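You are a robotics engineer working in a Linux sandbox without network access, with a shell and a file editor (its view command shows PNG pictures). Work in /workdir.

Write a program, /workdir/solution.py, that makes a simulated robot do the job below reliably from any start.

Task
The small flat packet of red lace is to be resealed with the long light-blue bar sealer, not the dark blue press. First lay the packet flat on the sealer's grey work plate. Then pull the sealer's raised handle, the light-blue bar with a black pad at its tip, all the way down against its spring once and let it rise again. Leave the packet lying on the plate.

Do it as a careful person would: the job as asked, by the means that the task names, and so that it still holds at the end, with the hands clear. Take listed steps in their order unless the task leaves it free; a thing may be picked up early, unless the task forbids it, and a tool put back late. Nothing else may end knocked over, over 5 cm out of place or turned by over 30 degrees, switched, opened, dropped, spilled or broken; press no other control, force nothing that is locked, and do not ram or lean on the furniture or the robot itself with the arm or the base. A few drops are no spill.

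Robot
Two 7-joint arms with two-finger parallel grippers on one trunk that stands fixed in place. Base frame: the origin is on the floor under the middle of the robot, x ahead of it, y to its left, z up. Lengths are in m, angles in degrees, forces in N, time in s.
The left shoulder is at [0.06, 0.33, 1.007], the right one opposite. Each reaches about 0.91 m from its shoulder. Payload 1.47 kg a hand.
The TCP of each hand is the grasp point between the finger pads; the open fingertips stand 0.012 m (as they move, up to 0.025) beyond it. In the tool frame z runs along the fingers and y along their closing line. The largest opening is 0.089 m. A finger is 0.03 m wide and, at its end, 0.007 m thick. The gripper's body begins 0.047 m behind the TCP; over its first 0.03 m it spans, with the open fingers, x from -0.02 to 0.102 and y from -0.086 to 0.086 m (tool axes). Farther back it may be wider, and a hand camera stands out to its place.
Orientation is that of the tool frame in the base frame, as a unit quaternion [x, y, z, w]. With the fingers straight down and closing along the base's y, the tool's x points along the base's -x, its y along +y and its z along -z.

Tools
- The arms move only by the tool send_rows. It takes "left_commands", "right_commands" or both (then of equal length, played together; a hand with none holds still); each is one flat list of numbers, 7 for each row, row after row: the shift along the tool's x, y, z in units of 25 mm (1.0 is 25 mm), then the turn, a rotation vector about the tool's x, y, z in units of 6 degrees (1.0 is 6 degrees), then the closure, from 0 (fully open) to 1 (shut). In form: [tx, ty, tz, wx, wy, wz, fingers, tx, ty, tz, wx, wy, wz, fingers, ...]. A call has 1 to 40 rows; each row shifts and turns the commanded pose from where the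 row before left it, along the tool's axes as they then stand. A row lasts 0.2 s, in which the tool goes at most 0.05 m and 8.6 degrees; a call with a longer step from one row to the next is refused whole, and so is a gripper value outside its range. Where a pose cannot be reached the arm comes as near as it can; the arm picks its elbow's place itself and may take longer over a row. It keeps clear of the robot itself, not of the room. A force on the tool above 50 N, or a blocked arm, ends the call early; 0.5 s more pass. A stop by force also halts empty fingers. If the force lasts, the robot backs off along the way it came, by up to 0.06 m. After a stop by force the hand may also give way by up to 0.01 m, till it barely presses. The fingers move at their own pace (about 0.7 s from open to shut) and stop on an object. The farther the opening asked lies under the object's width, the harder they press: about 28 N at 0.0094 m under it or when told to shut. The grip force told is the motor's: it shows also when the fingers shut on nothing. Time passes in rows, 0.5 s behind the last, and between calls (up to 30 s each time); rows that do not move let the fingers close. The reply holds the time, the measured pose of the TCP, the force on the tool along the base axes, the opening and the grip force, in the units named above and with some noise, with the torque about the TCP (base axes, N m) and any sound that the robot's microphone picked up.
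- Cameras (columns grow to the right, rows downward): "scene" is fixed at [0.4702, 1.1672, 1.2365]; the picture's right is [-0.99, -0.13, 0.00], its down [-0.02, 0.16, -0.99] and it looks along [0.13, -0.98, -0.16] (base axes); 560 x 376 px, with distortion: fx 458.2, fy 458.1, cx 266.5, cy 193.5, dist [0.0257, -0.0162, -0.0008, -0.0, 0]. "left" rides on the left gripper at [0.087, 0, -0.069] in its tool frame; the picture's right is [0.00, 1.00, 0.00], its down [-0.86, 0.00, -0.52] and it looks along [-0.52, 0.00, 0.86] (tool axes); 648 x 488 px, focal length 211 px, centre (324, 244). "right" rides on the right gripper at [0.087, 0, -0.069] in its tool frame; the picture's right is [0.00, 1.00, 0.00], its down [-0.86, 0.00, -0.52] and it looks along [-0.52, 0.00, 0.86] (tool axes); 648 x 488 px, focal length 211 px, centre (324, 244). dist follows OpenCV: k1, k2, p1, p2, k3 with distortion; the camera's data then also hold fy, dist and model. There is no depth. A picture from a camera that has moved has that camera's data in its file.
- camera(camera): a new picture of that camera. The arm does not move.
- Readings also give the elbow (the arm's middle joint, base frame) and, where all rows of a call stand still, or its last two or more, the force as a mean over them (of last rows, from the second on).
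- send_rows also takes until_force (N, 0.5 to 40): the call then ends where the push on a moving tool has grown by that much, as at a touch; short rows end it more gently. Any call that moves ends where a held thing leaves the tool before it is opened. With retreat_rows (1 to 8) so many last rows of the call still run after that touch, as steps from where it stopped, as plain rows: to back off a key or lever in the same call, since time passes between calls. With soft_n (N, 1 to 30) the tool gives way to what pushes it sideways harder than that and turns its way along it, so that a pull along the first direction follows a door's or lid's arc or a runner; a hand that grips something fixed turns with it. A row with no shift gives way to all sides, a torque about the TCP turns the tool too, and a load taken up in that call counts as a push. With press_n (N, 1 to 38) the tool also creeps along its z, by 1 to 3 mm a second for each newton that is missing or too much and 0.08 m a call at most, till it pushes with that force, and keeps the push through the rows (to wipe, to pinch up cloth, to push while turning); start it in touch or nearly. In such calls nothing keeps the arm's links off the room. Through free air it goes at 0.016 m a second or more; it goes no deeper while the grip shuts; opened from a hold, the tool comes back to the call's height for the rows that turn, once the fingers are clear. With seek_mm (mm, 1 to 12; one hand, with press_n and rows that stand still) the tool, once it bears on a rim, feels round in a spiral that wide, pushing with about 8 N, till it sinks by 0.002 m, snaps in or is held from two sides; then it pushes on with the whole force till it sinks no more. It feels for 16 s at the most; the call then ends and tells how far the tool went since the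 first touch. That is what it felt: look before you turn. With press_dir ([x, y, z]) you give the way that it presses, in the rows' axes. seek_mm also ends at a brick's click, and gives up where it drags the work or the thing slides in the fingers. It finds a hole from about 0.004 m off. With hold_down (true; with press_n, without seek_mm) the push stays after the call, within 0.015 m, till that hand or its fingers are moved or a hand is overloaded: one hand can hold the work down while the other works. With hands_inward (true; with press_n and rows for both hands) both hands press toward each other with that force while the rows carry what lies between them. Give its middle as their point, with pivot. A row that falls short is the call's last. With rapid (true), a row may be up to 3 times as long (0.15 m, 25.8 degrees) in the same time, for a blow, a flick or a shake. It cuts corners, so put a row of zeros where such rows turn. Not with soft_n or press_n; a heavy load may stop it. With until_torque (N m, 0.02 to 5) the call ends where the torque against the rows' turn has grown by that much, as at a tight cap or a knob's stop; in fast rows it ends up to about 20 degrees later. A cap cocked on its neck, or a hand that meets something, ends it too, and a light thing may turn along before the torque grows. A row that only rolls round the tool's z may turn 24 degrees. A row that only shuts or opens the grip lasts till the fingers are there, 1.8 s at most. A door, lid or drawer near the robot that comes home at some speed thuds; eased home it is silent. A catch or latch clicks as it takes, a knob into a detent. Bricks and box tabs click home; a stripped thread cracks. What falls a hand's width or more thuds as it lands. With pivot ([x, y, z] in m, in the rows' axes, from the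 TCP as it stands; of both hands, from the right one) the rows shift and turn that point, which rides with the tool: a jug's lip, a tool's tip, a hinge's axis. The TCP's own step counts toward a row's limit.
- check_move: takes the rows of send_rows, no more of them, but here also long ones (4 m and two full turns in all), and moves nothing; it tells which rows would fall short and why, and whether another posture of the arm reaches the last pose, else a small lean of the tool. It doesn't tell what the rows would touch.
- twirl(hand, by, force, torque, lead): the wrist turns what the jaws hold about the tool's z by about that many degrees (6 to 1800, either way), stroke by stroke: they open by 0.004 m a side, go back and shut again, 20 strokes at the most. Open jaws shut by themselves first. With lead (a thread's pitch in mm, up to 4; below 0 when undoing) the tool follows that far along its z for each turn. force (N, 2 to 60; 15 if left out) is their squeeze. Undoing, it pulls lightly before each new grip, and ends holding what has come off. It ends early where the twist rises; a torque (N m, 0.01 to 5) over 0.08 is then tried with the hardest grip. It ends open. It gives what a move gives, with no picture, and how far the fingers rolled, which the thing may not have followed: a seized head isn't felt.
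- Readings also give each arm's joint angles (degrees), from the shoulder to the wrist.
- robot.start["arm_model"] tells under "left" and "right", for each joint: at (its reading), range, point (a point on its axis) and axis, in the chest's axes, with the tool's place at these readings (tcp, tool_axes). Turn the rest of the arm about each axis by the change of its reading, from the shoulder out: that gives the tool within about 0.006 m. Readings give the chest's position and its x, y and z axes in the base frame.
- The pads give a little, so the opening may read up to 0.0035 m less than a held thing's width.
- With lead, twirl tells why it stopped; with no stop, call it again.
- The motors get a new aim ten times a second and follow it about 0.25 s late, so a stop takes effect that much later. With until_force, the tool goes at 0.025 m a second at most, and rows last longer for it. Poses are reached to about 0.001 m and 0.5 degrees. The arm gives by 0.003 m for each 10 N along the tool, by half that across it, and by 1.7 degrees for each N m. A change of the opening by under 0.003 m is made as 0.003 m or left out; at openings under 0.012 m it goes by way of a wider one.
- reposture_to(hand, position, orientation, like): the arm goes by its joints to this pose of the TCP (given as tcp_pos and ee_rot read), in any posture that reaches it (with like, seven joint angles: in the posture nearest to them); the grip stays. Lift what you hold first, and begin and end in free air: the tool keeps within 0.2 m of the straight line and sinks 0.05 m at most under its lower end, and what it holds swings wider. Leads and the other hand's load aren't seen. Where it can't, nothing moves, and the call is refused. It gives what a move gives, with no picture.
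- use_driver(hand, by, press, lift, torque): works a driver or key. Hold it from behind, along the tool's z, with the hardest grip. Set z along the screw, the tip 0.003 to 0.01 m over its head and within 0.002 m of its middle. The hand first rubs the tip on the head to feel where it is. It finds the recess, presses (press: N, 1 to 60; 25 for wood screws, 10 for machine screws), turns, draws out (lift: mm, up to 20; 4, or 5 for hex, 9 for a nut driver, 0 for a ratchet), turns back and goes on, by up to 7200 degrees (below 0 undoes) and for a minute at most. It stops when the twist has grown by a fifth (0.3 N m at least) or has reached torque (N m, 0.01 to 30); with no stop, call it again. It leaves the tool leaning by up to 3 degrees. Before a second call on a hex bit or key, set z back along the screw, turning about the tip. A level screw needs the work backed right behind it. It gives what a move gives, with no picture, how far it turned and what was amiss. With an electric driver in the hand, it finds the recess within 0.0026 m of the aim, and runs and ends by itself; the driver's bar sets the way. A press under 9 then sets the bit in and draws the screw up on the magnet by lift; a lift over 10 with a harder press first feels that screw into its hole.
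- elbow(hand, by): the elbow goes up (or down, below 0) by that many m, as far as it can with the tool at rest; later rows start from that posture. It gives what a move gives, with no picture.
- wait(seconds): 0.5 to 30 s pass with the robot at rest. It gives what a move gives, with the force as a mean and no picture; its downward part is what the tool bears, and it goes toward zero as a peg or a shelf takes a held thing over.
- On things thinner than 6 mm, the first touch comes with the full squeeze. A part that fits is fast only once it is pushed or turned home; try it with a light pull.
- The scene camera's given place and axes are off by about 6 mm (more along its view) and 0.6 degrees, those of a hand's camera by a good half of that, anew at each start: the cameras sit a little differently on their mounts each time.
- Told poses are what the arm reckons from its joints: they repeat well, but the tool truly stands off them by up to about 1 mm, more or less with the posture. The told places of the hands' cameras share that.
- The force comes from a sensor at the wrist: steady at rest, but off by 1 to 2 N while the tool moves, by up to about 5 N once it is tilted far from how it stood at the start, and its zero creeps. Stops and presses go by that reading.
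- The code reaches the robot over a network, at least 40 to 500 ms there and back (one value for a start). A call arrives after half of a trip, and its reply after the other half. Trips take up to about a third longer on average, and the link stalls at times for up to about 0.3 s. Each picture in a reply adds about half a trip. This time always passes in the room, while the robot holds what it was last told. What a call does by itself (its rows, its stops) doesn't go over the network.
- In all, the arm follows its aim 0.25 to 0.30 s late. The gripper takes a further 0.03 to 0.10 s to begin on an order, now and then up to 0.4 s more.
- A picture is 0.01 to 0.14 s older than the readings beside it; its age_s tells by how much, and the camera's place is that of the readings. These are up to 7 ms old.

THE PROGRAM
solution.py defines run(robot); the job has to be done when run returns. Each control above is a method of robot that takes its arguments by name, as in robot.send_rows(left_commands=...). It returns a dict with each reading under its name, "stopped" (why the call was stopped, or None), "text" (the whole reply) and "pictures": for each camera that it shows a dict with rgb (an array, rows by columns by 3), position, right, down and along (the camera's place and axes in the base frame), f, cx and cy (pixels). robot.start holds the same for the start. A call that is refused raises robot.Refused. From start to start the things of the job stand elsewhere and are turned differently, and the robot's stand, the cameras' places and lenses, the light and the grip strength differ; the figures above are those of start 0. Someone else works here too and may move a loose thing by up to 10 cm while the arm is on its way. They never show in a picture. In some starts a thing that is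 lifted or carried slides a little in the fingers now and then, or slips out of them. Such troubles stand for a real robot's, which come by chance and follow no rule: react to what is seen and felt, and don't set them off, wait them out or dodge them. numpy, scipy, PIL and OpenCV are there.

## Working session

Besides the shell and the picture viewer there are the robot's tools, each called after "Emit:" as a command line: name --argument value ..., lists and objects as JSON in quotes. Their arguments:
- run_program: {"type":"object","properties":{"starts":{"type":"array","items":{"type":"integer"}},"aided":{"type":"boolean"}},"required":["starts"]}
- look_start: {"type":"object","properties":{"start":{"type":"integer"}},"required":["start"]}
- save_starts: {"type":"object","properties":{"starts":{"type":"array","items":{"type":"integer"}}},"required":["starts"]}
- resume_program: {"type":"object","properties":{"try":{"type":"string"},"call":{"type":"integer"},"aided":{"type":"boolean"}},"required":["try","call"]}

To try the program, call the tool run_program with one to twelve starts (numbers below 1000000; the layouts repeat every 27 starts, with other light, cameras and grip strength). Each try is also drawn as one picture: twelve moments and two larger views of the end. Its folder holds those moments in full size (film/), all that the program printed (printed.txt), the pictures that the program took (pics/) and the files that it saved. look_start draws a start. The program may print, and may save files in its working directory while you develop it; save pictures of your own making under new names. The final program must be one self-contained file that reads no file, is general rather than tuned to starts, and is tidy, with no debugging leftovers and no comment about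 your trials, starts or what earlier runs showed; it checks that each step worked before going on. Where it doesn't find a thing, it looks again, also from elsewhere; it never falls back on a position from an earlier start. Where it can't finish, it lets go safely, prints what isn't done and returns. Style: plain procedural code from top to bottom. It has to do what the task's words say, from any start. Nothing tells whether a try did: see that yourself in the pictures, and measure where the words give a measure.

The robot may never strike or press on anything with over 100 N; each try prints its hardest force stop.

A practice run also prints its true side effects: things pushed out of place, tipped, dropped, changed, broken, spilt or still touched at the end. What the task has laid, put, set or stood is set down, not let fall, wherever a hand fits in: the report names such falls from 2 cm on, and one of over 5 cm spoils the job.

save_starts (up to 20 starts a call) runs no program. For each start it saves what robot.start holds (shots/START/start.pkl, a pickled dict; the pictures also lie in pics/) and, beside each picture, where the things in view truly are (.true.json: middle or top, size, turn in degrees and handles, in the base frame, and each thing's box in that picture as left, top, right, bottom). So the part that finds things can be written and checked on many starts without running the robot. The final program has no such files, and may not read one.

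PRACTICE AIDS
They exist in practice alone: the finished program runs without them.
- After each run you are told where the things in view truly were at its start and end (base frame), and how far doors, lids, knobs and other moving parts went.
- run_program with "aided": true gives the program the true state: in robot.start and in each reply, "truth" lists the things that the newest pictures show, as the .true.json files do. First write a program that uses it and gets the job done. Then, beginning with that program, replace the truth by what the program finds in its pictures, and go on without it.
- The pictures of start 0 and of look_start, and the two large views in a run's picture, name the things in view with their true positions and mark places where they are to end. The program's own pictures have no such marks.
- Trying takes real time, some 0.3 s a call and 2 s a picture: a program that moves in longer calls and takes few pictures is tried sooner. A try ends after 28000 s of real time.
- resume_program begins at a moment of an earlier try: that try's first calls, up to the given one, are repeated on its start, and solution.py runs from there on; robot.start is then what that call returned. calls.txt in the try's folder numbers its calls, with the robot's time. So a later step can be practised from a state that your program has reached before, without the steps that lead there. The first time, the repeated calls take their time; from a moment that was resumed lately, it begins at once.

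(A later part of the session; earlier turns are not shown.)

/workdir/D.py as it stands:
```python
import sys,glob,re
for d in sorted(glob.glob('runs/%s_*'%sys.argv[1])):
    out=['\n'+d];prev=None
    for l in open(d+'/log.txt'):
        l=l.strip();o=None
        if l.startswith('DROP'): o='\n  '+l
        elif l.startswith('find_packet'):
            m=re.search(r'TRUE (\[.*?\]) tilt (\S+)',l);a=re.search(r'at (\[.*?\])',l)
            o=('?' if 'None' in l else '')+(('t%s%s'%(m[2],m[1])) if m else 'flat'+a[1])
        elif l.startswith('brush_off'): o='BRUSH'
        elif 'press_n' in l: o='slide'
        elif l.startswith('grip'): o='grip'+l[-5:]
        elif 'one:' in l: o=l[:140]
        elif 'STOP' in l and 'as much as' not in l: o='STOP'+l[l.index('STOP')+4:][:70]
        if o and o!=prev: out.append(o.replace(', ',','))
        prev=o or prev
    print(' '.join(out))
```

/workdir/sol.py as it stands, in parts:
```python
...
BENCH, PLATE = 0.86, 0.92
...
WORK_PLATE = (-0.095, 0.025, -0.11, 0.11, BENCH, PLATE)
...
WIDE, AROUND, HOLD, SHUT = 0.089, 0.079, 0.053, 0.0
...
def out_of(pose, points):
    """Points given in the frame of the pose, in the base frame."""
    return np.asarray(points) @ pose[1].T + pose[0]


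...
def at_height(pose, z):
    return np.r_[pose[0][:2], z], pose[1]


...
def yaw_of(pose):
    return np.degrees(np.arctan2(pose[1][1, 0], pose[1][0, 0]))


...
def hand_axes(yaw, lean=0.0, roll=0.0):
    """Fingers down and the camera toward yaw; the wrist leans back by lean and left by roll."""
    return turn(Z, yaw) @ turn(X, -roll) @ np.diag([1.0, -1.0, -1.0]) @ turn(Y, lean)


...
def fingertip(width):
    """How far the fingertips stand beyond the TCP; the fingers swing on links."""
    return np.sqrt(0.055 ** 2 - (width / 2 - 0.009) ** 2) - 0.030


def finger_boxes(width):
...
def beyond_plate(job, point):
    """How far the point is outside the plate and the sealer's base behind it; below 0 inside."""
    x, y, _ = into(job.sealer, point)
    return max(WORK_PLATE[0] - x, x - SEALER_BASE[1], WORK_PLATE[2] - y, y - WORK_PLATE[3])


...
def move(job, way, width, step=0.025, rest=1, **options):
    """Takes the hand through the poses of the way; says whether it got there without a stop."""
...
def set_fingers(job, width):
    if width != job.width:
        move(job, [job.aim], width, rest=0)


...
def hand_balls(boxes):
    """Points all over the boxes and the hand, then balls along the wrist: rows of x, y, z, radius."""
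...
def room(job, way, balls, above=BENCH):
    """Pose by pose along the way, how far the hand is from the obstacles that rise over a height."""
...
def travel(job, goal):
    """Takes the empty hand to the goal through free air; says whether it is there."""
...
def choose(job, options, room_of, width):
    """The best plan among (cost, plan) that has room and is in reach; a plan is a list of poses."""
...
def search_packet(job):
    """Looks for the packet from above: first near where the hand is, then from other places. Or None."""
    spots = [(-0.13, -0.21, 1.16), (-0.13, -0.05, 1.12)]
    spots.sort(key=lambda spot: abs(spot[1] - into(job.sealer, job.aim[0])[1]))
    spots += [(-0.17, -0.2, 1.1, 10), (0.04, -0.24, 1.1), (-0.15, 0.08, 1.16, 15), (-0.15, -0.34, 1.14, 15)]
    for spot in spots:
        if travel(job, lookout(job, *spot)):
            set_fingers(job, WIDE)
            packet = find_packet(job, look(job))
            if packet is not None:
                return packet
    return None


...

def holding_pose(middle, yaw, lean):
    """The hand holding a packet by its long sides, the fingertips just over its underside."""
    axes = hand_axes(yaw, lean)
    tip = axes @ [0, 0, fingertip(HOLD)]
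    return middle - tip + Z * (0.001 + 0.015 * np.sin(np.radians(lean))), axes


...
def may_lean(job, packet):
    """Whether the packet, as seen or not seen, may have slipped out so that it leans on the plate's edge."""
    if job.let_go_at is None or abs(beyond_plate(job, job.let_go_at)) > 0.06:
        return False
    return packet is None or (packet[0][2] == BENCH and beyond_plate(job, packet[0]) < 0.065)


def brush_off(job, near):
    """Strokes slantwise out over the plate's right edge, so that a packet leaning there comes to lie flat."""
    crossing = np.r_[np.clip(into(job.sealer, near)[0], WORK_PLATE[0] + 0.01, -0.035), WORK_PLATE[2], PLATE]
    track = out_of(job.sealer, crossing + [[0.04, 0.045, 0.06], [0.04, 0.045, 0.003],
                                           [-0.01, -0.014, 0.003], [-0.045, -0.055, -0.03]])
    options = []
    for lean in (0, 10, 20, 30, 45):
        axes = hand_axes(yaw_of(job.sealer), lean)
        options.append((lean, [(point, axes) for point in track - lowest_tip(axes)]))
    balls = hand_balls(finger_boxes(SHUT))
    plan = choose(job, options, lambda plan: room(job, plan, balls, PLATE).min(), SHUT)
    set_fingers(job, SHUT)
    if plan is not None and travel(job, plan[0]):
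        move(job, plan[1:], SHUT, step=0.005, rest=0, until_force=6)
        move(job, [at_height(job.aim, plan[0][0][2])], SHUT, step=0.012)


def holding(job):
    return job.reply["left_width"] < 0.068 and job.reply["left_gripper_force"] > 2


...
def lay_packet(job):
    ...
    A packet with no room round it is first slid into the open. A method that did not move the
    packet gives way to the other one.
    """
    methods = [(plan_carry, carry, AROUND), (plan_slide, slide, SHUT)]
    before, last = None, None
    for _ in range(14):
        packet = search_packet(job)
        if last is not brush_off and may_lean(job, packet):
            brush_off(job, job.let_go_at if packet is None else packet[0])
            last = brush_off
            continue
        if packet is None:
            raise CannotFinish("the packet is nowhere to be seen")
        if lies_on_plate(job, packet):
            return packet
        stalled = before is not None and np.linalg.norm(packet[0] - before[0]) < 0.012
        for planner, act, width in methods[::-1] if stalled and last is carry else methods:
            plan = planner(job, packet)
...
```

Emit:
run_program --starts '[22,24,7,0]' --aided true

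```text
start 22: the program ran to its end; ended at 551 s after 296 calls; force stops 0; side effects: none; picture: runs/025_start22/film.png
truly, at the start (base frame, m): lace pack middle [0.297, 0.236, 0.865], turned 97.0 degrees; sealer jaw top [0.468, 0.51, 0.92], turned -87.0 degrees; impulse sealer bar middle [0.532, 0.532, 0.99], turned to -0.0 degrees (shut 0.0, open 18.0); hot foil press lever middle [0.528, 0.097, 1.234], turned to -0.0 degrees (shut 0.0, open 62.0); hot foil press ram middle [0.5, 0.096, 1.0], slid to -0.0 (shut -0.002, open 0.058); leather tag middle [0.318, 0.046, 0.862], turned -77.0 degrees; leather tag middle [0.313, 0.136, 0.862], turned -82.0 degrees; hot foil press power switch middle [0.546, -0.009, 0.937], slid to 0.0 (shut 0.0, open 0.016); taped kraft box middle [0.257, 0.443, 0.875], turned -83.0 degrees; embossing folder middle [0.378, -0.271, 0.909], turned to -0.0 degrees (shut 0.0, open 80.0); embossing roller sliding bed middle [0.385, -0.271, 0.897], slid to 0.0 (shut 0.0, open 0.285)
truly, at the end (base frame, m): lace pack middle [0.442, 0.51, 0.925], turned -87.0 degrees; sealer jaw top [0.468, 0.51, 0.92], turned -87.0 degrees; impulse sealer bar middle [0.532, 0.532, 0.99], turned to -0.0 degrees (shut 0.0, open 18.0); taped kraft box middle [0.257, 0.443, 0.875], turned -83.0 degrees; impulse sealer timer dial middle [0.491, 0.361, 0.9], turned to 0.0 degrees (shut 0.0, open 120.0); taped kraft box middle [0.25, 0.568, 0.875], turned -79.0 degrees; impulse sealer middle [0.474, 0.495, 0.912], turned -87.0 degrees; embossing folder middle [0.378, -0.271, 0.909], turned to -0.0 degrees (shut 0.0, open 80.0); embossing roller sliding bed middle [0.385, -0.271, 0.897], slid to 0.0 (shut 0.0, open 0.285); embossing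 roller crank middle [0.533, -0.423, 1.003], turned to 0.0 degrees (shut 0.0, open 360.0); rubber stamp middle [0.243, 0.703, 0.899], turned -97.0 degrees; embossing roller roller middle [0.525, -0.264, 0.936], turned to 0.0 degrees (shut 0.0, open 360.0); hot foil press ram middle [0.5, 0.096, 1.0], slid to -0.0 (shut -0.002, open 0.058); leather tag middle [0.313, 0.136, 0.862], turned -82.0 degrees; hot foil press lever middle [0.528, 0.097, 1.234], turned to -0.0 degrees (shut 0.0, open 62.0); impulse sealer cord middle [0.69, 0.48, 0.882]
truly, parts that move: impulse sealer bar turns from 0 (shut) to 18 (open) degrees: -0 at the start, -0 to 18 on the way, -0 at the end; hot foil press lever turns from 0 (shut) to 62 (open) degrees: -0 at the start, -0 to -0 on the way, -0 at the end; hot foil press ram slides from -2 (shut) to 58 (open) mm: -0 at the start, -0 to -0 on the way, -0 at the end; hot foil press power switch slides from 0 (shut) to 16 (open) mm: 0 at the start, 0 to 0 on the way, 0 at the end; embossing folder turns from 0 (shut) to 80 (open) degrees: -0 at the start, -0 to -0 on the way, -0 at the end; embossing roller sliding bed slides from 0 (shut) to 285 (open) mm: 0 at the start, 0 to 0 on the way, 0 at the end; embossing roller crank turns from 0 (shut) to 360 (open) degrees: 0 at the start, 0 to 0 on the way, 0 at the end; embossing roller roller turns from 0 (shut) to 360 (open) degrees: 0 at the start, 0 to 0 on the way, 0 at the end
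['Done: the packet lies on the plate; the handle went down once and is up again.']

start 24: the program ran to its end; ended at 90 s after 52 calls; force stops 0; side effects: none; picture: runs/025_start24/film.png
truly, at the start (base frame, m): lace pack middle [0.342, 0.321, 0.865], turned -101.0 degrees; sealer jaw top [0.532, 0.528, 0.92], turned -88.0 degrees; impulse sealer bar middle [0.596, 0.549, 0.99], turned to -0.0 degrees (shut 0.0, open 18.0); hot foil press lever middle [0.581, 0.115, 1.234], turned to -0.0 degrees (shut 0.0, open 62.0); hot foil press ram middle [0.554, 0.114, 1.0], slid to -0.0 (shut -0.002, open 0.058); leather tag middle [0.37, 0.069, 0.862], turned -78.0 degrees; leather tag middle [0.367, 0.159, 0.862], turned -83.0 degrees; hot foil press power switch middle [0.597, 0.008, 0.937], slid to 0.0 (shut 0.0, open 0.016); embossing folder middle [0.422, -0.25, 0.909], turned to -0.0 degrees (shut 0.0, open 80.0); taped kraft box middle [0.319, 0.467, 0.875], turned -84.0 degrees; embossing roller sliding bed middle [0.429, -0.25, 0.897], slid to 0.0 (shut 0.0, open 0.285)
truly, at the end (base frame, m): lace pack middle [0.439, 0.387, 0.892], turned 119.0 degrees; sealer jaw top [0.532, 0.528, 0.92], turned -88.0 degrees; impulse sealer bar middle [0.596, 0.549, 0.99], turned to -0.0 degrees (shut 0.0, open 18.0); taped kraft box middle [0.319, 0.467, 0.875], turned -84.0 degrees; taped kraft box middle [0.315, 0.592, 0.875], turned -80.0 degrees; impulse sealer timer dial middle [0.551, 0.379, 0.9], turned to 0.0 degrees (shut 0.0, open 120.0); impulse sealer middle [0.537, 0.514, 0.912], turned -88.0 degrees; embossing folder middle [0.422, -0.25, 0.909], turned to -0.0 degrees (shut 0.0, open 80.0); embossing roller sliding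 bed middle [0.429, -0.25, 0.897], slid to 0.0 (shut 0.0, open 0.285); rubber stamp middle [0.311, 0.727, 0.899], turned -98.0 degrees; embossing roller crank middle [0.574, -0.405, 1.003], turned to 0.0 degrees (shut 0.0, open 360.0); embossing roller roller middle [0.569, -0.246, 0.936], turned to 0.0 degrees (shut 0.0, open 360.0); leather tag middle [0.367, 0.159, 0.862], turned -83.0 degrees; hot foil press ram middle [0.554, 0.114, 1.0], slid to -0.0 (shut -0.002, open 0.058); hot foil press lever middle [0.581, 0.115, 1.234], turned to -0.0 degrees (shut 0.0, open 62.0); impulse sealer cord middle [0.753, 0.493, 0.882]
truly, parts that move: impulse sealer bar turns from 0 (shut) to 18 (open) degrees: -0 at the start, -0 to -0 on the way, -0 at the end; hot foil press lever turns from 0 (shut) to 62 (open) degrees: -0 at the start, -0 to -0 on the way, -0 at the end; hot foil press ram slides from -2 (shut) to 58 (open) mm: -0 at the start, -0 to -0 on the way, -0 at the end; hot foil press power switch slides from 0 (shut) to 16 (open) mm: 0 at the start, 0 to 0 on the way, 0 at the end; embossing folder turns from 0 (shut) to 80 (open) degrees: -0 at the start, -0 to -0 on the way, -0 at the end; embossing roller sliding bed slides from 0 (shut) to 285 (open) mm: 0 at the start, 0 to 0 on the way, 0 at the end; embossing roller crank turns from 0 (shut) to 360 (open) degrees: 0 at the start, 0 to 0 on the way, 0 at the end; embossing roller roller turns from 0 (shut) to 360 (open) degrees: 0 at the start, 0 to 0 on the way, 0 at the end
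['Not done: laying the packet on the plate, pulling the handle down and letting it rise (the packet is nowhere to be seen).']

start 7: the program ran to its end; ended at 155 s after 95 calls; force stops 0; side effects: none; picture: runs/025_start7/film.png
truly, at the start (base frame, m): lace pack middle [0.304, 0.312, 0.865], turned -128.0 degrees; sealer jaw top [0.555, 0.495, 0.92], turned -94.0 degrees; impulse sealer bar middle [0.621, 0.509, 0.99], turned to -0.0 degrees (shut 0.0, open 18.0); hot foil press lever middle [0.566, 0.078, 1.234], turned to -0.0 degrees (shut 0.0, open 62.0); hot foil press ram middle [0.538, 0.08, 1.0], slid to -0.0 (shut -0.002, open 0.058); leather tag middle [0.351, 0.052, 0.862], turned -84.0 degrees; leather tag middle [0.357, 0.141, 0.862], turned -89.0 degrees; hot foil press power switch middle [0.572, -0.03, 0.937], slid to 0.0 (shut 0.0, open 0.016); embossing folder middle [0.374, -0.27, 0.909], turned to -0.0 degrees (shut 0.0, open 80.0); embossing roller sliding bed middle [0.381, -0.271, 0.897], slid to 0.0 (shut 0.0, open 0.285); embossing roller roller middle [0.521, -0.28, 0.936], turned to 0.0 degrees (shut 0.0, open 360.0)
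truly, at the end (base frame, m): lace pack middle [0.446, 0.37, 0.892], turned 62.0 degrees; sealer jaw top [0.555, 0.495, 0.92], turned -94.0 degrees; impulse sealer bar middle [0.621, 0.509, 0.99], turned to -0.0 degrees (shut 0.0, open 18.0); taped kraft box middle [0.337, 0.453, 0.875], turned -90.0 degrees; taped kraft box middle [0.345, 0.578, 0.875], turned -86.0 degrees; impulse sealer timer dial middle [0.56, 0.344, 0.9], turned to 0.0 degrees (shut 0.0, open 120.0); impulse sealer middle [0.559, 0.479, 0.912], turned -94.0 degrees; embossing folder middle [0.374, -0.27, 0.909], turned to -0.0 degrees (shut 0.0, open 80.0); embossing roller crank middle [0.51, -0.439, 1.003], turned to 0.0 degrees (shut 0.0, open 360.0); embossing roller sliding bed middle [0.381, -0.271, 0.897], slid to 0.0 (shut 0.0, open 0.285); rubber stamp middle [0.353, 0.713, 0.899], turned -104.0 degrees; embossing roller roller middle [0.521, -0.28, 0.936], turned to 0.0 degrees (shut 0.0, open 360.0); leather tag middle [0.357, 0.141, 0.862], turned -89.0 degrees; hot foil press ram middle [0.538, 0.08, 1.0], slid to -0.0 (shut -0.002, open 0.058); hot foil press lever middle [0.566, 0.078, 1.234], turned to -0.0 degrees (shut 0.0, open 62.0); impulse sealer cord middle [0.772, 0.439, 0.882]
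truly, parts that move: impulse sealer bar turns from 0 (shut) to 18 (open) degrees: -0 at the start, -0 to -0 on the way, -0 at the end; hot foil press lever turns from 0 (shut) to 62 (open) degrees: -0 at the start, -0 to -0 on the way, -0 at the end; hot foil press ram slides from -2 (shut) to 58 (open) mm: -0 at the start, -0 to -0 on the way, -0 at the end; hot foil press power switch slides from 0 (shut) to 16 (open) mm: 0 at the start, 0 to 0 on the way, 0 at the end; embossing folder turns from 0 (shut) to 80 (open) degrees: -0 at the start, -0 to -0 on the way, -0 at the end; embossing roller sliding bed slides from 0 (shut) to 285 (open) mm: 0 at the start, 0 to 0 on the way, 0 at the end; embossing roller roller turns from 0 (shut) to 360 (open) degrees: 0 at the start, 0 to 0 on the way, 0 at the end; embossing roller crank turns from 0 (shut) to 360 (open) degrees: 0 at the start, 0 to 0 on the way, 0 at the end
['Not done: laying the packet on the plate, pulling the handle down and letting it rise (the packet is nowhere to be seen).']

start 0: the program ran to its end; ended at 509 s after 271 calls; force stops 0; side effects: none; picture: runs/025_start0/film.png
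truly, at the start (base frame, m): lace pack middle [0.453, 0.266, 0.865], turned -92.0 degrees; sealer jaw top [0.712, 0.477, 0.92], turned -95.0 degrees; impulse sealer bar middle [0.779, 0.49, 0.99], turned to -0.0 degrees (shut 0.0, open 18.0); leather tag middle [0.497, 0.039, 0.862], turned -85.0 degrees; hot foil press lever middle [0.713, 0.06, 1.234], turned to -0.0 degrees (shut 0.0, open 62.0); leather tag middle [0.506, 0.129, 0.862], turned -90.0 degrees; hot foil press ram middle [0.685, 0.063, 1.0], slid to -0.0 (shut -0.002, open 0.058)
truly, at the end (base frame, m): lace pack middle [0.684, 0.479, 0.924], turned 84.0 degrees; sealer jaw top [0.712, 0.477, 0.92], turned -95.0 degrees; impulse sealer bar middle [0.779, 0.49, 0.99], turned to -0.0 degrees (shut 0.0, open 18.0); taped kraft box middle [0.493, 0.441, 0.875], turned -91.0 degrees; taped kraft box middle [0.505, 0.566, 0.875], turned -87.0 degrees; impulse sealer timer dial middle [0.714, 0.326, 0.9], turned to 0.0 degrees (shut 0.0, open 120.0); impulse sealer middle [0.716, 0.461, 0.912], turned -95.0 degrees; rubber stamp middle [0.517, 0.7, 0.899], turned -105.0 degrees; embossing folder middle [0.512, -0.283, 0.909], turned to -0.0 degrees (shut 0.0, open 80.0); embossing roller sliding bed middle [0.519, -0.284, 0.897], slid to 0.0 (shut 0.0, open 0.285); leather tag middle [0.506, 0.129, 0.862], turned -90.0 degrees; hot foil press ram middle [0.685, 0.063, 1.0], slid to -0.0 (shut -0.002, open 0.058); hot foil press lever middle [0.713, 0.06, 1.234], turned to -0.0 degrees (shut 0.0, open 62.0); impulse sealer cord middle [0.928, 0.416, 0.882]; parcel scale tare button middle [0.766, 0.743, 0.879], slid to -0.0 (shut 0.0, open 0.002); embossing roller crank middle [0.644, -0.455,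 1.003], turned to 0.0 degrees (shut 0.0, open 360.0)
truly, parts that move: impulse sealer bar turns from 0 (shut) to 18 (open) degrees: -0 at the start, -0 to 18 on the way, -0 at the end; hot foil press lever turns from 0 (shut) to 62 (open) degrees: -0 at the start, -0 to -0 on the way, -0 at the end; hot foil press ram slides from -2 (shut) to 58 (open) mm: -0 at the start, -0 to -0 on the way, -0 at the end; embossing folder turns from 0 (shut) to 80 (open) degrees: -0 at the start, -0 to -0 on the way, -0 at the end; embossing roller sliding bed slides from 0 (shut) to 285 (open) mm: 0 at the start, 0 to 0 on the way, 0 at the end; embossing roller crank turns from 0 (shut) to 360 (open) degrees: 0 at the start, 0 to 0 on the way, 0 at the end; impulse sealer timer dial turns from 0 (shut) to 120 (open) degrees: 0 at the start, 0 to 0 on the way, 0 at the end; hot foil press power switch slides from 0 (shut) to 16 (open) mm: 0 at the start, 0 to 0 on the way, 0 at the end
['Done: the packet lies on the plate; the handle went down once and is up again.']
```

```bash
cd /workdir && python3 D.py 025; ls runs/025_start24/pics runs/025_start7/pics | tr '\n' ' '; cat m.py | head -20
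```

```text
runs/025_start0 flat[-0.232,-0.237,0.86] flat[-0.233,-0.237,0.86] grip True 
  DROP -0.131 -70 ?t48[-0.059,-0.138,0.902] t48[-0.059,-0.138,0.902] BRUSH flat[-0.062,-0.16,0.86] flat[-0.059,-0.159,0.86] slide flat[-0.106,-0.244,0.86] flat[-0.109,-0.246,0.86] grip True 
  DROP -0.142 -88 t46[-0.068,-0.14,0.901] BRUSH flat[-0.07,-0.16,0.86] flat[-0.069,-0.159,0.86] slide flat[-0.107,-0.246,0.86] flat[-0.11,-0.248,0.86] grip True 
  DROP -0.147 70 t36[-0.072,-0.152,0.899] BRUSH flat[-0.077,-0.162,0.86] flat[-0.078,-0.158,0.86] grip True 
  DROP -0.131 25 ?t88[-0.084,-0.141,0.912] BRUSH flat[-0.133,-0.172,0.86] flat[-0.133,-0.17,0.86] grip True 
  DROP -0.125 0 t180[-0.073,-0.164,0.865] BRUSH t180[-0.073,-0.164,0.865] slide t180[-0.107,-0.243,0.865] grip True 
  DROP -0.142 70 t142[-0.071,-0.146,0.901] BRUSH t142[-0.071,-0.146,0.901] ?t142[-0.071,-0.146,0.901] grip True 
  DROP -0.138 45 t180[-0.104,-0.178,0.865] grip True t180[-0.028,0.0,0.924] Done: the packet lies on the plate; the handle went down once and is up again.

runs/025_start22 flat[-0.181,-0.265,0.86] flat[-0.183,-0.266,0.86] grip True 
  DROP -0.126 0 t180[-0.072,-0.166,0.865] BRUSH t180[-0.072,-0.166,0.865] slide t180[-0.109,-0.244,0.865] grip True 
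  DROP -0.148 -70 ?t141[-0.071,-0.148,0.902] BRUSH t141[-0.071,-0.148,0.902] slide t180[-0.108,-0.246,0.865] grip True 
  DROP -0.146 88 ?t141[-0.072,-0.154,0.897] BRUSH t180[-0.074,-0.164,0.865] ?t180[-0.074,-0.164,0.865] grip True 
  DROP -0.132 0 STOP stopped in row 28 (left hand): the held thing left the tool; the comm t102[-0.088,-0.152,0.917] BRUSH t102[-0.088,-0.152,0.917] grip True 
  DROP -0.124 -88 ?t119[-0.066,-0.13,0.908] BRUSH flat[-0.062,-0.214,0.86] flat[-0.066,-0.214,0.86] grip True 
  DROP -0.129 0 t180[-0.07,-0.181,0.865] slide t180[-0.11,-0.248,0.864] grip True 
  DROP -0.129 25 t180[-0.049,-0.137,0.865] BRUSH t180[-0.049,-0.137,0.865] ?t180[-0.049,-0.137,0.865] slide t180[-0.108,-0.25,0.865] grip True t179[-0.028,-0.001,0.925] Done: the packet lies on the plate; the handle went down once and is up again.

runs/025_start24 flat[-0.19,-0.207,0.86] flat[-0.189,-0.208,0.86] grip True 
  DROP -0.127 -25 ?t72[-0.091,-0.134,0.892] t72[-0.091,-0.134,0.892] BRUSH ?t90[-0.093,-0.143,0.892] Not done: laying the packet on the plate,pulling the handle down and letting it rise (the packet is nowhere to be seen).

runs/025_start7 flat[-0.232,-0.204,0.86] flat[-0.233,-0.203,0.86] grip True 
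  DROP -0.130 -85 STOP stopped in row 27 (left hand): the held thing left the tool; the comm flat[-0.099,-0.227,0.86] grip True 
  DROP -0.127 -25 flat[-0.102,-0.178,0.86] flat[-0.103,-0.177,0.86] slide t180[-0.106,-0.243,0.865] grip True 
  DROP -0.123 -45 ?t113[-0.098,-0.133,0.892] BRUSH ?t113[-0.098,-0.133,0.892] Not done: laying the packet on the plate,pulling the handle down and letting it rise (the packet is nowhere to be seen).
runs/025_start24/pics: 000_left.json 000_left.png 000_right.json 000_right.png 000_scene.json 000_scene.png 005_left.json 005_left.png 007_left.json 007_left.png 009_left.json 009_left.png 014_left.json 014_left.png 029_left.json 029_left.png 031_left.json 031_left.png 033_left.json 033_left.png 036_left.json 036_left.png 038_left.json 038_left.png 041_left.json 041_left.png 052_left.json 052_left.png 054_left.json 054_left.png 056_left.json 056_left.png 059_left.json 059_left.png 061_left.json 061_left.png 064_left.json 064_left.png  runs/025_start7/pics: 000_left.json 000_left.png 000_right.json 000_right.png 000_scene.json 000_scene.png 005_left.json 005_left.png 007_left.json 007_left.png 009_left.json 009_left.png 014_left.json 014_left.png 028_left.json 028_left.png 032_left.json 032_left.png 046_left.json 046_left.png 050_left.json 050_left.png 062_left.json 062_left.png 067_left.json 067_left.png 081_left.json 081_left.png 083_left.json 083_left.png 085_left.json 085_left.png 088_left.json 088_left.png 090_left.json 090_left.png 093_left.json 093_left.png 102_left.json 102_left.png 105_left.json 105_left.png 107_left.json 107_left.png 109_left.json 109_left.png 112_left.json 112_left.png 114_left.json 114_left.png import sys,cv2,numpy as np
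out=sys.argv[1];cols=int(sys.argv[2]);ims=[]
for f in sys.argv[3:]:
    im=cv2.imread(f);c=np.zeros((488,648,3),np.uint8);h,w=im.shape[:2]
    if h>488 or w>648:
        k=min(488/h,648/w);im=cv2.resize(im,None,fx=k,fy=k);h,w=im.shape[:2]
    c[:h,:w]=im;cv2.putText(c,'/'.join(f.split('/')[-3::2])[-34:],(5,20),0,.6,(0,255,255),2);ims.append(c)
while len(ims)%cols:ims.append(ims[0]*0)
cv2.imwrite(out,np.vstack([np.hstack(ims[i:i+cols]) for i in range(0,len(ims),cols)]))
```

```bash
cd /workdir && python3 - <<'EOF'
s=open('sol.py').read()
old=s[s.index('def brush_off(job, near):'):s.index('def holding(job):')]
new='''def brush_off(job):
    """Strokes out over the plate's right edge, then along its front, to lay flat a packet that leans there."""
    corner = np.array([WORK_PLATE[0], WORK_PLATE[2], PLATE])
    over_edge = [[0.065, 0.045, 0.06], [0.065, 0.045, 0.001], [0.015, -0.014, 0.001], [-0.02, -0.06, -0.03]]
    along_front = [[-0.025, 0.05, 0.04], [-0.025, 0.05, -0.02], [-0.025, -0.08, -0.02]]
    balls = hand_balls(finger_boxes(SHUT))
    set_fingers(job, SHUT)
    for stroke in (over_edge, along_front):
        track = out_of(job.sealer, corner + stroke)
        options = [(lean, [tips_over(point, yaw_of(job.sealer), lean, SHUT) for point in track])
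                   for lean in (0, 10, 20, 30, 45)]
        plan = choose(job, options, lambda plan: room(job, plan, balls, PLATE).min(), SHUT)
        if plan is not None and travel(job, plan[0]):
            move(job, plan[1:], SHUT, step=0.005, rest=0, until_force=6)
            move(job, [at_height(job.aim, plan[0][0][2])], SHUT, step=0.012)


'''
s=s.replace(old,new)
s=s.replace('''def holding_pose(middle, yaw, lean):
    """The hand holding a packet by its long sides, the fingertips just over its underside."""
    axes = hand_axes(yaw, lean)
    tip = axes @ [0, 0, fingertip(HOLD)]
    return middle - tip + Z''','''def tips_over(point, yaw, lean, width=HOLD):
    """The hand with its fingertips just over the point; over a packet's underside, it holds the long sides."""
    axes = hand_axes(yaw, lean)
    tip = axes @ [0, 0, fingertip(width)]
    return point - tip + Z''')
s=s.replace('holding_pose(','tips_over(')
s=s.replace('''            brush_off(job, job.let_go_at if packet is None else packet[0])
''','''            brush_off(job)
''')
open('sol.py','w').write(s)
EOF
sed -i 's/holding_pose(/tips_over(/' drop*.txt; grep -n "tips_over" sol.py
cat sol.py dbg.txt drop3.txt > solution.py; python3 -c "import ast;ast.parse(open('solution.py').read())"
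```

```text
581:def tips_over(point, yaw, lean, width=HOLD):
596:        hold = tips_over(packet[0], yaw, lean)
597:        down = tips_over(out_of(job.sealer, [-0.026, y, PLATE]), sealer_yaw, lean)
602:            low = [shifted(hold, Z * 0.036), tips_over(open_spot(job) + Z * 0.036, yaw, lean),
603:                   at_height(tips_over(open_spot(job), sealer_yaw, lean), over[0][2])]
695:        options = [(lean, [tips_over(point, yaw_of(job.sealer), lean, SHUT) for point in track])
825:        set_down(job, tips_over(Z * BENCH, 0, 0)[0][2])
```

Emit:
run_program --starts '[24,7,9,19]' --aided true

```text
start 24: the program ran to its end; ended at 401 s after 234 calls; force stops 0; side effects: none; picture: runs/026_start24/film.png
truly, at the start (base frame, m): lace pack middle [0.342, 0.321, 0.865], turned -101.0 degrees; sealer jaw top [0.532, 0.528, 0.92], turned -88.0 degrees; impulse sealer bar middle [0.596, 0.549, 0.99], turned to -0.0 degrees (shut 0.0, open 18.0); hot foil press lever middle [0.581, 0.115, 1.234], turned to -0.0 degrees (shut 0.0, open 62.0); hot foil press ram middle [0.554, 0.114, 1.0], slid to -0.0 (shut -0.002, open 0.058); leather tag middle [0.37, 0.069, 0.862], turned -78.0 degrees; leather tag middle [0.367, 0.159, 0.862], turned -83.0 degrees; hot foil press power switch middle [0.597, 0.008, 0.937], slid to 0.0 (shut 0.0, open 0.016); embossing folder middle [0.422, -0.25, 0.909], turned to -0.0 degrees (shut 0.0, open 80.0); taped kraft box middle [0.319, 0.467, 0.875], turned -84.0 degrees; embossing roller sliding bed middle [0.429, -0.25, 0.897], slid to 0.0 (shut 0.0, open 0.285)
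truly, at the end (base frame, m): lace pack middle [0.503, 0.53, 0.924], turned -89.0 degrees; sealer jaw top [0.532, 0.529, 0.92], turned -88.0 degrees; impulse sealer bar middle [0.596, 0.549, 0.99], turned to -0.0 degrees (shut 0.0, open 18.0); taped kraft box middle [0.319, 0.467, 0.875], turned -84.0 degrees; impulse sealer timer dial middle [0.551, 0.379, 0.9], turned to 0.0 degrees (shut 0.0, open 120.0); taped kraft box middle [0.315, 0.592, 0.875], turned -80.0 degrees; impulse sealer middle [0.537, 0.514, 0.912], turned -88.0 degrees; embossing folder middle [0.422, -0.25, 0.909], turned to -0.0 degrees (shut 0.0, open 80.0); embossing roller sliding bed middle [0.429, -0.25, 0.897], slid to 0.0 (shut 0.0, open 0.285); rubber stamp middle [0.311, 0.727, 0.899], turned -98.0 degrees; embossing roller crank middle [0.574, -0.405, 1.003], turned to 0.0 degrees (shut 0.0, open 360.0); embossing roller roller middle [0.569, -0.246, 0.936], turned to 0.0 degrees (shut 0.0, open 360.0); leather tag middle [0.367, 0.159, 0.862], turned -83.0 degrees; hot foil press ram middle [0.554, 0.114, 1.0], slid to -0.0 (shut -0.002, open 0.058); hot foil press lever middle [0.581, 0.115, 1.234], turned to -0.0 degrees (shut 0.0, open 62.0); impulse sealer cord middle [0.753, 0.493, 0.882]
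truly, parts that move: impulse sealer bar turns from 0 (shut) to 18 (open) degrees: -0 at the start, -0 to 18 on the way, -0 at the end; hot foil press lever turns from 0 (shut) to 62 (open) degrees: -0 at the start, -0 to -0 on the way, -0 at the end; hot foil press ram slides from -2 (shut) to 58 (open) mm: -0 at the start, -0 to -0 on the way, -0 at the end; hot foil press power switch slides from 0 (shut) to 16 (open) mm: 0 at the start, 0 to 0 on the way, 0 at the end; embossing folder turns from 0 (shut) to 80 (open) degrees: -0 at the start, -0 to -0 on the way, -0 at the end; embossing roller sliding bed slides from 0 (shut) to 285 (open) mm: 0 at the start, 0 to 0 on the way, 0 at the end; embossing roller crank turns from 0 (shut) to 360 (open) degrees: 0 at the start, 0 to 0 on the way, 0 at the end; embossing roller roller turns from 0 (shut) to 360 (open) degrees: 0 at the start, 0 to 0 on the way, 0 at the end
['Done: the packet lies on the plate; the handle went down once and is up again.']

start 7: the program ran to its end; ended at 603 s after 333 calls; force stops 0; side effects: none; picture: runs/026_start7/film.png
truly, at the start (base frame, m): lace pack middle [0.304, 0.312, 0.865], turned -128.0 degrees; sealer jaw top [0.555, 0.495, 0.92], turned -94.0 degrees; impulse sealer bar middle [0.621, 0.509, 0.99], turned to -0.0 degrees (shut 0.0, open 18.0); hot foil press lever middle [0.566, 0.078, 1.234], turned to -0.0 degrees (shut 0.0, open 62.0); hot foil press ram middle [0.538, 0.08, 1.0], slid to -0.0 (shut -0.002, open 0.058); leather tag middle [0.351, 0.052, 0.862], turned -84.0 degrees; leather tag middle [0.357, 0.141, 0.862], turned -89.0 degrees; hot foil press power switch middle [0.572, -0.03, 0.937], slid to 0.0 (shut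 0.0, open 0.016); embossing folder middle [0.374, -0.27, 0.909], turned to -0.0 degrees (shut 0.0, open 80.0); embossing roller sliding bed middle [0.381, -0.271, 0.897], slid to 0.0 (shut 0.0, open 0.285); embossing roller roller middle [0.521, -0.28, 0.936], turned to 0.0 degrees (shut 0.0, open 360.0)
truly, at the end (base frame, m): lace pack middle [0.525, 0.497, 0.924], turned -94.0 degrees; sealer jaw top [0.555, 0.495, 0.92], turned -94.0 degrees; impulse sealer bar middle [0.621, 0.509, 0.99], turned to -0.0 degrees (shut 0.0, open 18.0); taped kraft box middle [0.337, 0.453, 0.875], turned -90.0 degrees; impulse sealer timer dial middle [0.56, 0.344, 0.9], turned to 0.0 degrees (shut 0.0, open 120.0); taped kraft box middle [0.345, 0.578, 0.875], turned -86.0 degrees; impulse sealer middle [0.559, 0.479, 0.912], turned -94.0 degrees; embossing folder middle [0.374, -0.27, 0.909], turned to -0.0 degrees (shut 0.0, open 80.0); embossing roller crank middle [0.51, -0.439, 1.003], turned to 0.0 degrees (shut 0.0, open 360.0); embossing roller sliding bed middle [0.381, -0.271, 0.897], slid to 0.0 (shut 0.0, open 0.285); rubber stamp middle [0.353, 0.713, 0.899], turned -104.0 degrees; embossing roller roller middle [0.521, -0.28, 0.936], turned to 0.0 degrees (shut 0.0, open 360.0); hot foil press ram middle [0.538, 0.08, 1.0], slid to -0.0 (shut -0.002, open 0.058); leather tag middle [0.357, 0.141, 0.862], turned -89.0 degrees; hot foil press lever middle [0.566, 0.078, 1.234], turned to -0.0 degrees (shut 0.0, open 62.0); impulse sealer cord middle [0.772, 0.439, 0.882]
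truly, parts that move: impulse sealer bar turns from 0 (shut) to 18 (open) degrees: -0 at the start, -0 to 18 on the way, -0 at the end; hot foil press lever turns from 0 (shut) to 62 (open) degrees: -0 at the start, -0 to -0 on the way, -0 at the end; hot foil press ram slides from -2 (shut) to 58 (open) mm: -0 at the start, -0 to -0 on the way, -0 at the end; hot foil press power switch slides from 0 (shut) to 16 (open) mm: 0 at the start, 0 to 0 on the way, 0 at the end; embossing folder turns from 0 (shut) to 80 (open) degrees: -0 at the start, -0 to -0 on the way, -0 at the end; embossing roller sliding bed slides from 0 (shut) to 285 (open) mm: 0 at the start, 0 to 0 on the way, 0 at the end; embossing roller roller turns from 0 (shut) to 360 (open) degrees: 0 at the start, 0 to 0 on the way, 0 at the end; embossing roller crank turns from 0 (shut) to 360 (open) degrees: 0 at the start, 0 to 0 on the way, 0 at the end
['Done: the packet lies on the plate; the handle went down once and is up again.']

start 9: the program ran to its end; ended at 672 s after 365 calls; force stops 0; side effects: none; picture: runs/026_start9/film.png
truly, at the start (base frame, m): lace pack middle [0.279, 0.299, 0.865], turned 16.0 degrees; sealer jaw top [0.523, 0.532, 0.92], turned -87.0 degrees; impulse sealer bar middle [0.587, 0.553, 0.99], turned to -0.0 degrees (shut 0.0, open 18.0); hot foil press lever middle [0.581, 0.119, 1.234], turned to -0.0 degrees (shut 0.0, open 62.0); hot foil press ram middle [0.554, 0.118, 1.0], slid to -0.0 (shut -0.002, open 0.058); leather tag middle [0.371, 0.069, 0.862], turned -77.0 degrees; leather tag middle [0.366, 0.158, 0.862], turned -82.0 degrees; hot foil press power switch middle [0.599, 0.013, 0.937], slid to 0.0 (shut 0.0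, open 0.016); embossing folder middle [0.43, -0.249, 0.909], turned to -0.0 degrees (shut 0.0, open 80.0); embossing roller sliding bed middle [0.436, -0.249, 0.897], slid to 0.0 (shut 0.0, open 0.285)
truly, at the end (base frame, m): lace pack middle [0.497, 0.531, 0.925], turned -88.0 degrees; sealer jaw top [0.523, 0.532, 0.92], turned -87.0 degrees; impulse sealer bar middle [0.587, 0.554, 0.99], turned to -0.0 degrees (shut 0.0, open 18.0); taped kraft box middle [0.311, 0.466, 0.875], turned -83.0 degrees; impulse sealer timer dial middle [0.544, 0.383, 0.9], turned to 0.0 degrees (shut 0.0, open 120.0); taped kraft box middle [0.305, 0.591, 0.875], turned -79.0 degrees; impulse sealer middle [0.528, 0.517, 0.912], turned -87.0 degrees; embossing folder middle [0.43, -0.249, 0.909], turned to -0.0 degrees (shut 0.0, open 80.0); embossing roller sliding bed middle [0.436, -0.249, 0.897], slid to 0.0 (shut 0.0, open 0.285); rubber stamp middle [0.298, 0.726, 0.899], turned -97.0 degrees; embossing roller crank middle [0.584, -0.401, 1.003], turned to 0.0 degrees (shut 0.0, open 360.0); embossing roller roller middle [0.576, -0.242, 0.936], turned to 0.0 degrees (shut 0.0, open 360.0); hot foil press ram middle [0.554, 0.118, 1.0], slid to -0.0 (shut -0.002, open 0.058); leather tag middle [0.366, 0.158, 0.862], turned -82.0 degrees; hot foil press lever middle [0.581, 0.119, 1.234], turned to -0.0 degrees (shut 0.0, open 62.0); impulse sealer cord middle [0.744, 0.501, 0.882]
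truly, parts that move: impulse sealer bar turns from 0 (shut) to 18 (open) degrees: -0 at the start, -0 to 18 on the way, -0 at the end; hot foil press lever turns from 0 (shut) to 62 (open) degrees: -0 at the start, -0 to -0 on the way, -0 at the end; hot foil press ram slides from -2 (shut) to 58 (open) mm: -0 at the start, -0 to -0 on the way, -0 at the end; hot foil press power switch slides from 0 (shut) to 16 (open) mm: 0 at the start, 0 to 0 on the way, 0 at the end; embossing folder turns from 0 (shut) to 80 (open) degrees: -0 at the start, -0 to -0 on the way, -0 at the end; embossing roller sliding bed slides from 0 (shut) to 285 (open) mm: 0 at the start, 0 to 0 on the way, 0 at the end; embossing roller crank turns from 0 (shut) to 360 (open) degrees: 0 at the start, 0 to 0 on the way, 0 at the end; embossing roller roller turns from 0 (shut) to 360 (open) degrees: 0 at the start, 0 to 0 on the way, 0 at the end
['Done: the packet lies on the plate; the handle went down once and is up again.']

start 19: the program ran to its end; ended at 841 s after 419 calls; force stops 0; side effects: none; picture: runs/026_start19/film.png
truly, at the start (base frame, m): lace pack middle [0.371, 0.307, 0.865], turned -19.0 degrees; sealer jaw top [0.589, 0.497, 0.92], turned -91.0 degrees; impulse sealer bar middle [0.655, 0.514, 0.99], turned to -0.0 degrees (shut 0.0, open 18.0); hot foil press lever middle [0.618, 0.081, 1.234], turned to -0.0 degrees (shut 0.0, open 62.0); hot foil press ram middle [0.591, 0.082, 1.0], slid to -0.0 (shut -0.002, open 0.058); leather tag middle [0.405, 0.045, 0.862], turned -81.0 degrees; leather tag middle [0.407, 0.135, 0.862], turned -86.0 degrees; hot foil press power switch middle [0.629, -0.026, 0.937], slid to 0.0 (shut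 0.0, open 0.016); embossing folder middle [0.442, -0.275, 0.909], turned to -0.0 degrees (shut 0.0, open 80.0); embossing roller sliding bed middle [0.448, -0.276, 0.897], slid to 0.0 (shut 0.0, open 0.285)
truly, at the end (base frame, m): lace pack middle [0.563, 0.5, 0.925], turned 87.0 degrees; sealer jaw top [0.589, 0.497, 0.92], turned -91.0 degrees; impulse sealer bar middle [0.655, 0.514, 0.99], turned to -0.0 degrees (shut 0.0, open 18.0); taped kraft box middle [0.372, 0.441, 0.875], turned -88.0 degrees; impulse sealer timer dial middle [0.601, 0.346, 0.9], turned to 0.0 degrees (shut 0.0, open 120.0); taped kraft box middle [0.376, 0.571, 0.875], turned -83.0 degrees; impulse sealer middle [0.594, 0.482, 0.912], turned -91.0 degrees; embossing folder middle [0.442, -0.275, 0.909], turned to -0.0 degrees (shut 0.0, open 80.0); rubber stamp middle [0.379, 0.706, 0.899], turned -101.0 degrees; embossing roller sliding bed middle [0.448, -0.276, 0.897], slid to 0.0 (shut 0.0, open 0.285); embossing roller crank middle [0.585, -0.438, 1.003], turned to 0.0 degrees (shut 0.0, open 360.0); embossing roller roller middle [0.588, -0.278, 0.936], turned to 0.0 degrees (shut 0.0, open 360.0); hot foil press ram middle [0.591, 0.082, 1.0], slid to -0.0 (shut -0.002, open 0.058); leather tag middle [0.407, 0.135, 0.862], turned -86.0 degrees; hot foil press lever middle [0.618, 0.081, 1.234], turned to -0.0 degrees (shut 0.0, open 62.0); impulse sealer cord middle [0.809, 0.451, 0.882]
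truly, parts that move: impulse sealer bar turns from 0 (shut) to 18 (open) degrees: -0 at the start, -0 to 18 on the way, -0 at the end; hot foil press lever turns from 0 (shut) to 62 (open) degrees: -0 at the start, -0 to -0 on the way, -0 at the end; hot foil press ram slides from -2 (shut) to 58 (open) mm: -0 at the start, -0 to -0 on the way, -0 at the end; hot foil press power switch slides from 0 (shut) to 16 (open) mm: 0 at the start, 0 to 0 on the way, 0 at the end; embossing folder turns from 0 (shut) to 80 (open) degrees: -0 at the start, -0 to -0 on the way, -0 at the end; embossing roller sliding bed slides from 0 (shut) to 285 (open) mm: 0 at the start, 0 to 0 on the way, 0 at the end; embossing roller crank turns from 0 (shut) to 360 (open) degrees: 0 at the start, 0 to 0 on the way, 0 at the end; embossing roller roller turns from 0 (shut) to 360 (open) degrees: 0 at the start, 0 to 0 on the way, 0 at the end
['Done: the packet lies on the plate; the handle went down once and is up again.']
```

```bash
cd /workdir && python3 D.py 026 | sed -e 's/,0\.86[45]\?\]/]/g' -e 's/-0\./-./g' | cut -c1-260
```

```text
runs/026_start19 flat[-.209,-.201] flat[-.209,-.2] grip True 
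  DROP -.124 -25 flat[-.099,-.181] flat[-.097,-.181] slide t180[-.159,-.27] grip True 
  DROP -.126 88 ?t123[-.074,-.133,0.907] BRUSH flat[-.07,-.223] flat[-.072,-.224] grip True 
  DROP -.129 0 t180[-.073,-.173] BRUSH t180[-.073,-.173] slide t180[-.107,-.246] grip True 
  DROP -.142 70 ?t140[-.072,-.148,0.902] BRUSH t180[-.078,-.164] ?t180[-.078,-.164] grip True 
  DROP -.125 0 STOP stopped in row 26 (left hand): the held thing left the tool; the comm ?t90[-.123,-.09,0.892] BRUSH ?t154[-.148,-.102,0.883] t154[-.148,-.102,0.883] ?t154[-.148,-.102,0.883] t154[-.148,-.102,0.883] BRUSH t154[-.148,-.102,0.883] ?t154[-.148,-
  DROP -.140 -45 ?t138[-.072,-.143,0.904] BRUSH t180[-.088,-.154] ?t180[-.088,-.154] slide t180[-.105,-.244] grip True 
  DROP -.117 0 t180[-.074,-.117,0.924] grip True t179[-.028,-.0,0.925] Done: the packet lies on the plate; the handle went down once and is up again.

runs/026_start24 flat[-.19,-.205] flat[-.191,-.206] grip True 
  DROP -.127 -25 ?t71[-.093,-.132,0.892] t71[-.093,-.132,0.892] BRUSH t71[-.094,-.132,0.892] slide t180[-.109,-.247] grip True 
  DROP -.127 -25 STOP stopped in row 10 (left hand): the held thing left the tool; the comm t180[-.11,-.249] grip True 
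  DROP -.126 88 ?t123[-.074,-.132,0.907] BRUSH flat[-.072,-.22] flat[-.073,-.223] grip True 
  DROP -.114 0 flat[-.069,-.11,0.92] flat[-.069,-.112,0.92] grip True 
  DROP -.126 45 ?t53[-.069,-.13,0.911] t53[-.069,-.13,0.911] BRUSH t180[-.146,-.202] grip True 
  DROP -.126 0 STOP stopped in row 12 (left hand): the held thing left the tool; the comm t180[-.11,-.252] grip True 
  DROP -.149 -45 STOP stopped in row 9 (left hand): the held thing left the tool; the comma t180[-.109,-.252,0.866] grip True t180[-.028,0.001,0.924] Done: the packet lies on the plate; the handle went down once and is up again.

runs/026_start7 flat[-.235,-.201] grip True 
  DROP -.130 -85 ?t54[-.066,-.134,0.905] t54[-.066,-.134,0.905] BRUSH t54[-.066,-.134,0.905] grip True 
  DROP -.127 -25 ?t109[-.093,-.132,0.892] BRUSH flat[-.102,-.182] flat[-.101,-.18] slide flat[-.107,-.248] grip True 
  DROP -.123 -45 STOP stopped in row 10 (left hand): the held thing left the tool; the comm flat[-.107,-.25] grip True 
  DROP -.125 -45 ?t65[-.096,-.135,0.891] t65[-.096,-.135,0.891] BRUSH flat[-.096,-.139] flat[-.095,-.139] slide flat[-.108,-.246] flat[-.108,-.247] grip True 
  DROP -.123 25 ?t66[-.052,-.137,0.891] t66[-.052,-.137,0.891] BRUSH flat[-.051,-.136] flat[-.05,-.137] slide flat[-.103,-.241] grip True 
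  DROP -.133 0 t180[-.072,-.182] slide t180[-.107,-.243] grip True 
  DROP -.139 -70 ?t138[-.067,-.142,0.903] BRUSH t138[-.067,-.142,0.903] slide t180[-.107,-.241] grip True t180[-.028,-.001,0.925] t180[-.028,-.001,0.924] Done: the packet lies on the plate; the handle went down once and is up again.

runs/026_start9 flat[-.252,-.22] flat[-.255,-.222] grip True 
  DROP -.115 0 STOP stopped in row 29 (left hand): the held thing left the tool; the comm flat[-.109,-.249] flat[-.11,-.25] grip True 
  DROP -.123 0 t180[-.071,-.165] BRUSH t180[-.071,-.165] slide t180[-.11,-.243] grip True 
  DROP -.142 -88 ?t135[-.067,-.14,0.901] BRUSH t180[-.07,-.156] slide t180[-.107,-.242] grip True 
  DROP -.132 -25 ?t124[-.086,-.133,0.888] BRUSH ?t124[-.087,-.136,0.889] t124[-.087,-.136,0.889] ?t124[-.087,-.136,0.889] BRUSH t124[-.087,-.136,0.889] ?t124[-.087,-.136,0.889] slide t180[-.092,-.164] BRUSH t180[-.092,-.164] slide t180[-.112,-.244] grip True 
  DROP -.136 70 STOP stopped in row 7 (left hand): the held thing left the tool; the comma t180[-.112,-.248] grip True 
  DROP -.121 0 flat[-.068,-.161] BRUSH flat[-.068,-.162] flat[-.069,-.163] slide flat[-.106,-.24] flat[-.107,-.241] grip True 
  DROP -.122 0 t180[-.072,-.161] BRUSH t180[-.072,-.161] slide t180[-.106,-.244] grip True t179[-.027,0.001,0.925] Done: the packet lies on the plate; the handle went down once and is up again.
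```

```bash
cd /workdir && python3 - <<'EOF'
s=open('sol.py').read()
s=s.replace("if job.let_go_at is None or abs(beyond_plate(job, job.let_go_at)) > 0.06:","if job.let_go_at is None or not -0.04 < beyond_plate(job, job.let_go_at) < 0.06:")
s=s.replace('''"""Looks for the packet from above: first near where the hand is, then from other places. Or None."""''','''"""The packet as seen from above, first from near where the hand is, then from other places. Or None."""''')
open('sol.py','w').write(s)
EOF
awk 'length>120{print FILENAME": "FNR": "length}' sol.py; python3 -m pyflakes sol.py 2>&1 | head; sed -n '/^def may_lean/,/^# ---.*working the handle/p' sol.py; cp sol.py solution.py; cp sol.py sol_v027.py
```

```text
python3.13: No module named pyflakes
def may_lean(job, packet):
    """Whether the packet, as seen or not seen, may have slipped out so that it leans on the plate's edge."""
    if job.let_go_at is None or not -0.04 < beyond_plate(job, job.let_go_at) < 0.06:
        return False
    return packet is None or (packet[0][2] == BENCH and beyond_plate(job, packet[0]) < 0.065)


def brush_off(job):
    """Strokes out over the plate's right edge, then along its front, to lay flat a packet that leans there."""
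    corner = np.array([WORK_PLATE[0], WORK_PLATE[2], PLATE])
    over_edge = [[0.065, 0.045, 0.06], [0.065, 0.045, 0.001], [0.015, -0.014, 0.001], [-0.02, -0.06, -0.03]]
    along_front = [[-0.025, 0.05, 0.04], [-0.025, 0.05, -0.02], [-0.025, -0.08, -0.02]]
    balls = hand_balls(finger_boxes(SHUT))
    set_fingers(job, SHUT)
    for stroke in (over_edge, along_front):
        track = out_of(job.sealer, corner + stroke)
        options = [(lean, [tips_over(point, yaw_of(job.sealer), lean, SHUT) for point in track])
                   for lean in (0, 10, 20, 30, 45)]
        plan = choose(job, options, lambda plan: room(job, plan, balls, PLATE).min(), SHUT)
        if plan is not None and travel(job, plan[0]):
            move(job, plan[1:], SHUT, step=0.005, rest=0, until_force=6)
            move(job, [at_height(job.aim, plan[0][0][2])], SHUT, step=0.012)


def holding(job):
    return job.reply["left_width"] < 0.068 and job.reply["left_gripper_force"] > 2


def grip(job):
    """Closes the fingers gently and waits until they have settled; says whether they hold something."""
    set_fingers(job, HOLD)
    for _ in range(6):
        before, job.reply = job.reply, job.robot.wait(seconds=0.5)
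        if (abs(job.reply["left_gripper_force"] - before["left_gripper_force"]) < 1.5
                and abs(job.reply["left_width"] - before["left_width"]) < 0.001):
            break
    return holding(job)


def set_down(job, lowest):
    """Lowers the hand until the packet rests, opens the fingers and lifts them clear."""
    if holding(job):
        feel(job, at_height(job.aim, lowest - 0.006))
    set_fingers(job, AROUND)
    job.let_go_at = job.aim[0]
    move(job, [shifted(job.aim, Z * 0.05)], AROUND, step=0.012)


def carry(job, plan):
    """Takes the packet to the plate by the plan, unless the fingers meet something on the way down."""
    if feel(job, plan[1]):
        move(job, [plan[0]], AROUND, step=0.012)
    elif grip(job) and move(job, plan[2:-1], HOLD, step=0.015):
        set_down(job, plan[-1][0][2])
    else:
        set_down(job, plan[1][0][2])


def lay_packet(job):
    """Goes on until a look from above shows the packet flat on the plate.

    A packet with no room round it is first slid into the open. A method that did not move the
    packet gives way to the other one.
    """
    methods = [(plan_carry, carry, AROUND), (plan_slide, slide, SHUT)]
    before, last = None, None
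    for _ in range(14):
        packet = search_packet(job)
        if last is not brush_off and may_lean(job, packet):
            brush_off(job)
            last = brush_off
            continue
        if packet is None:
            raise CannotFinish("the packet is nowhere to be seen")
        if lies_on_plate(job, packet):
            return packet
        stalled = before is not None and np.linalg.norm(packet[0] - before[0]) < 0.012
        for planner, act, width in methods[::-1] if stalled and last is carry else methods:
            plan = planner(job, packet)
            if plan is not None:
                break
        else:
            raise CannotFinish("the hand cannot get at the packet")
        set_fingers(job, width)
        plan = close_in(job, planner, packet, plan)
        if plan is not None:
            act(job, plan)
        before, last = packet, act
    raise CannotFinish("the packet would not come to lie on the plate")


# ---------------------------------------------------------------- working the handle
```

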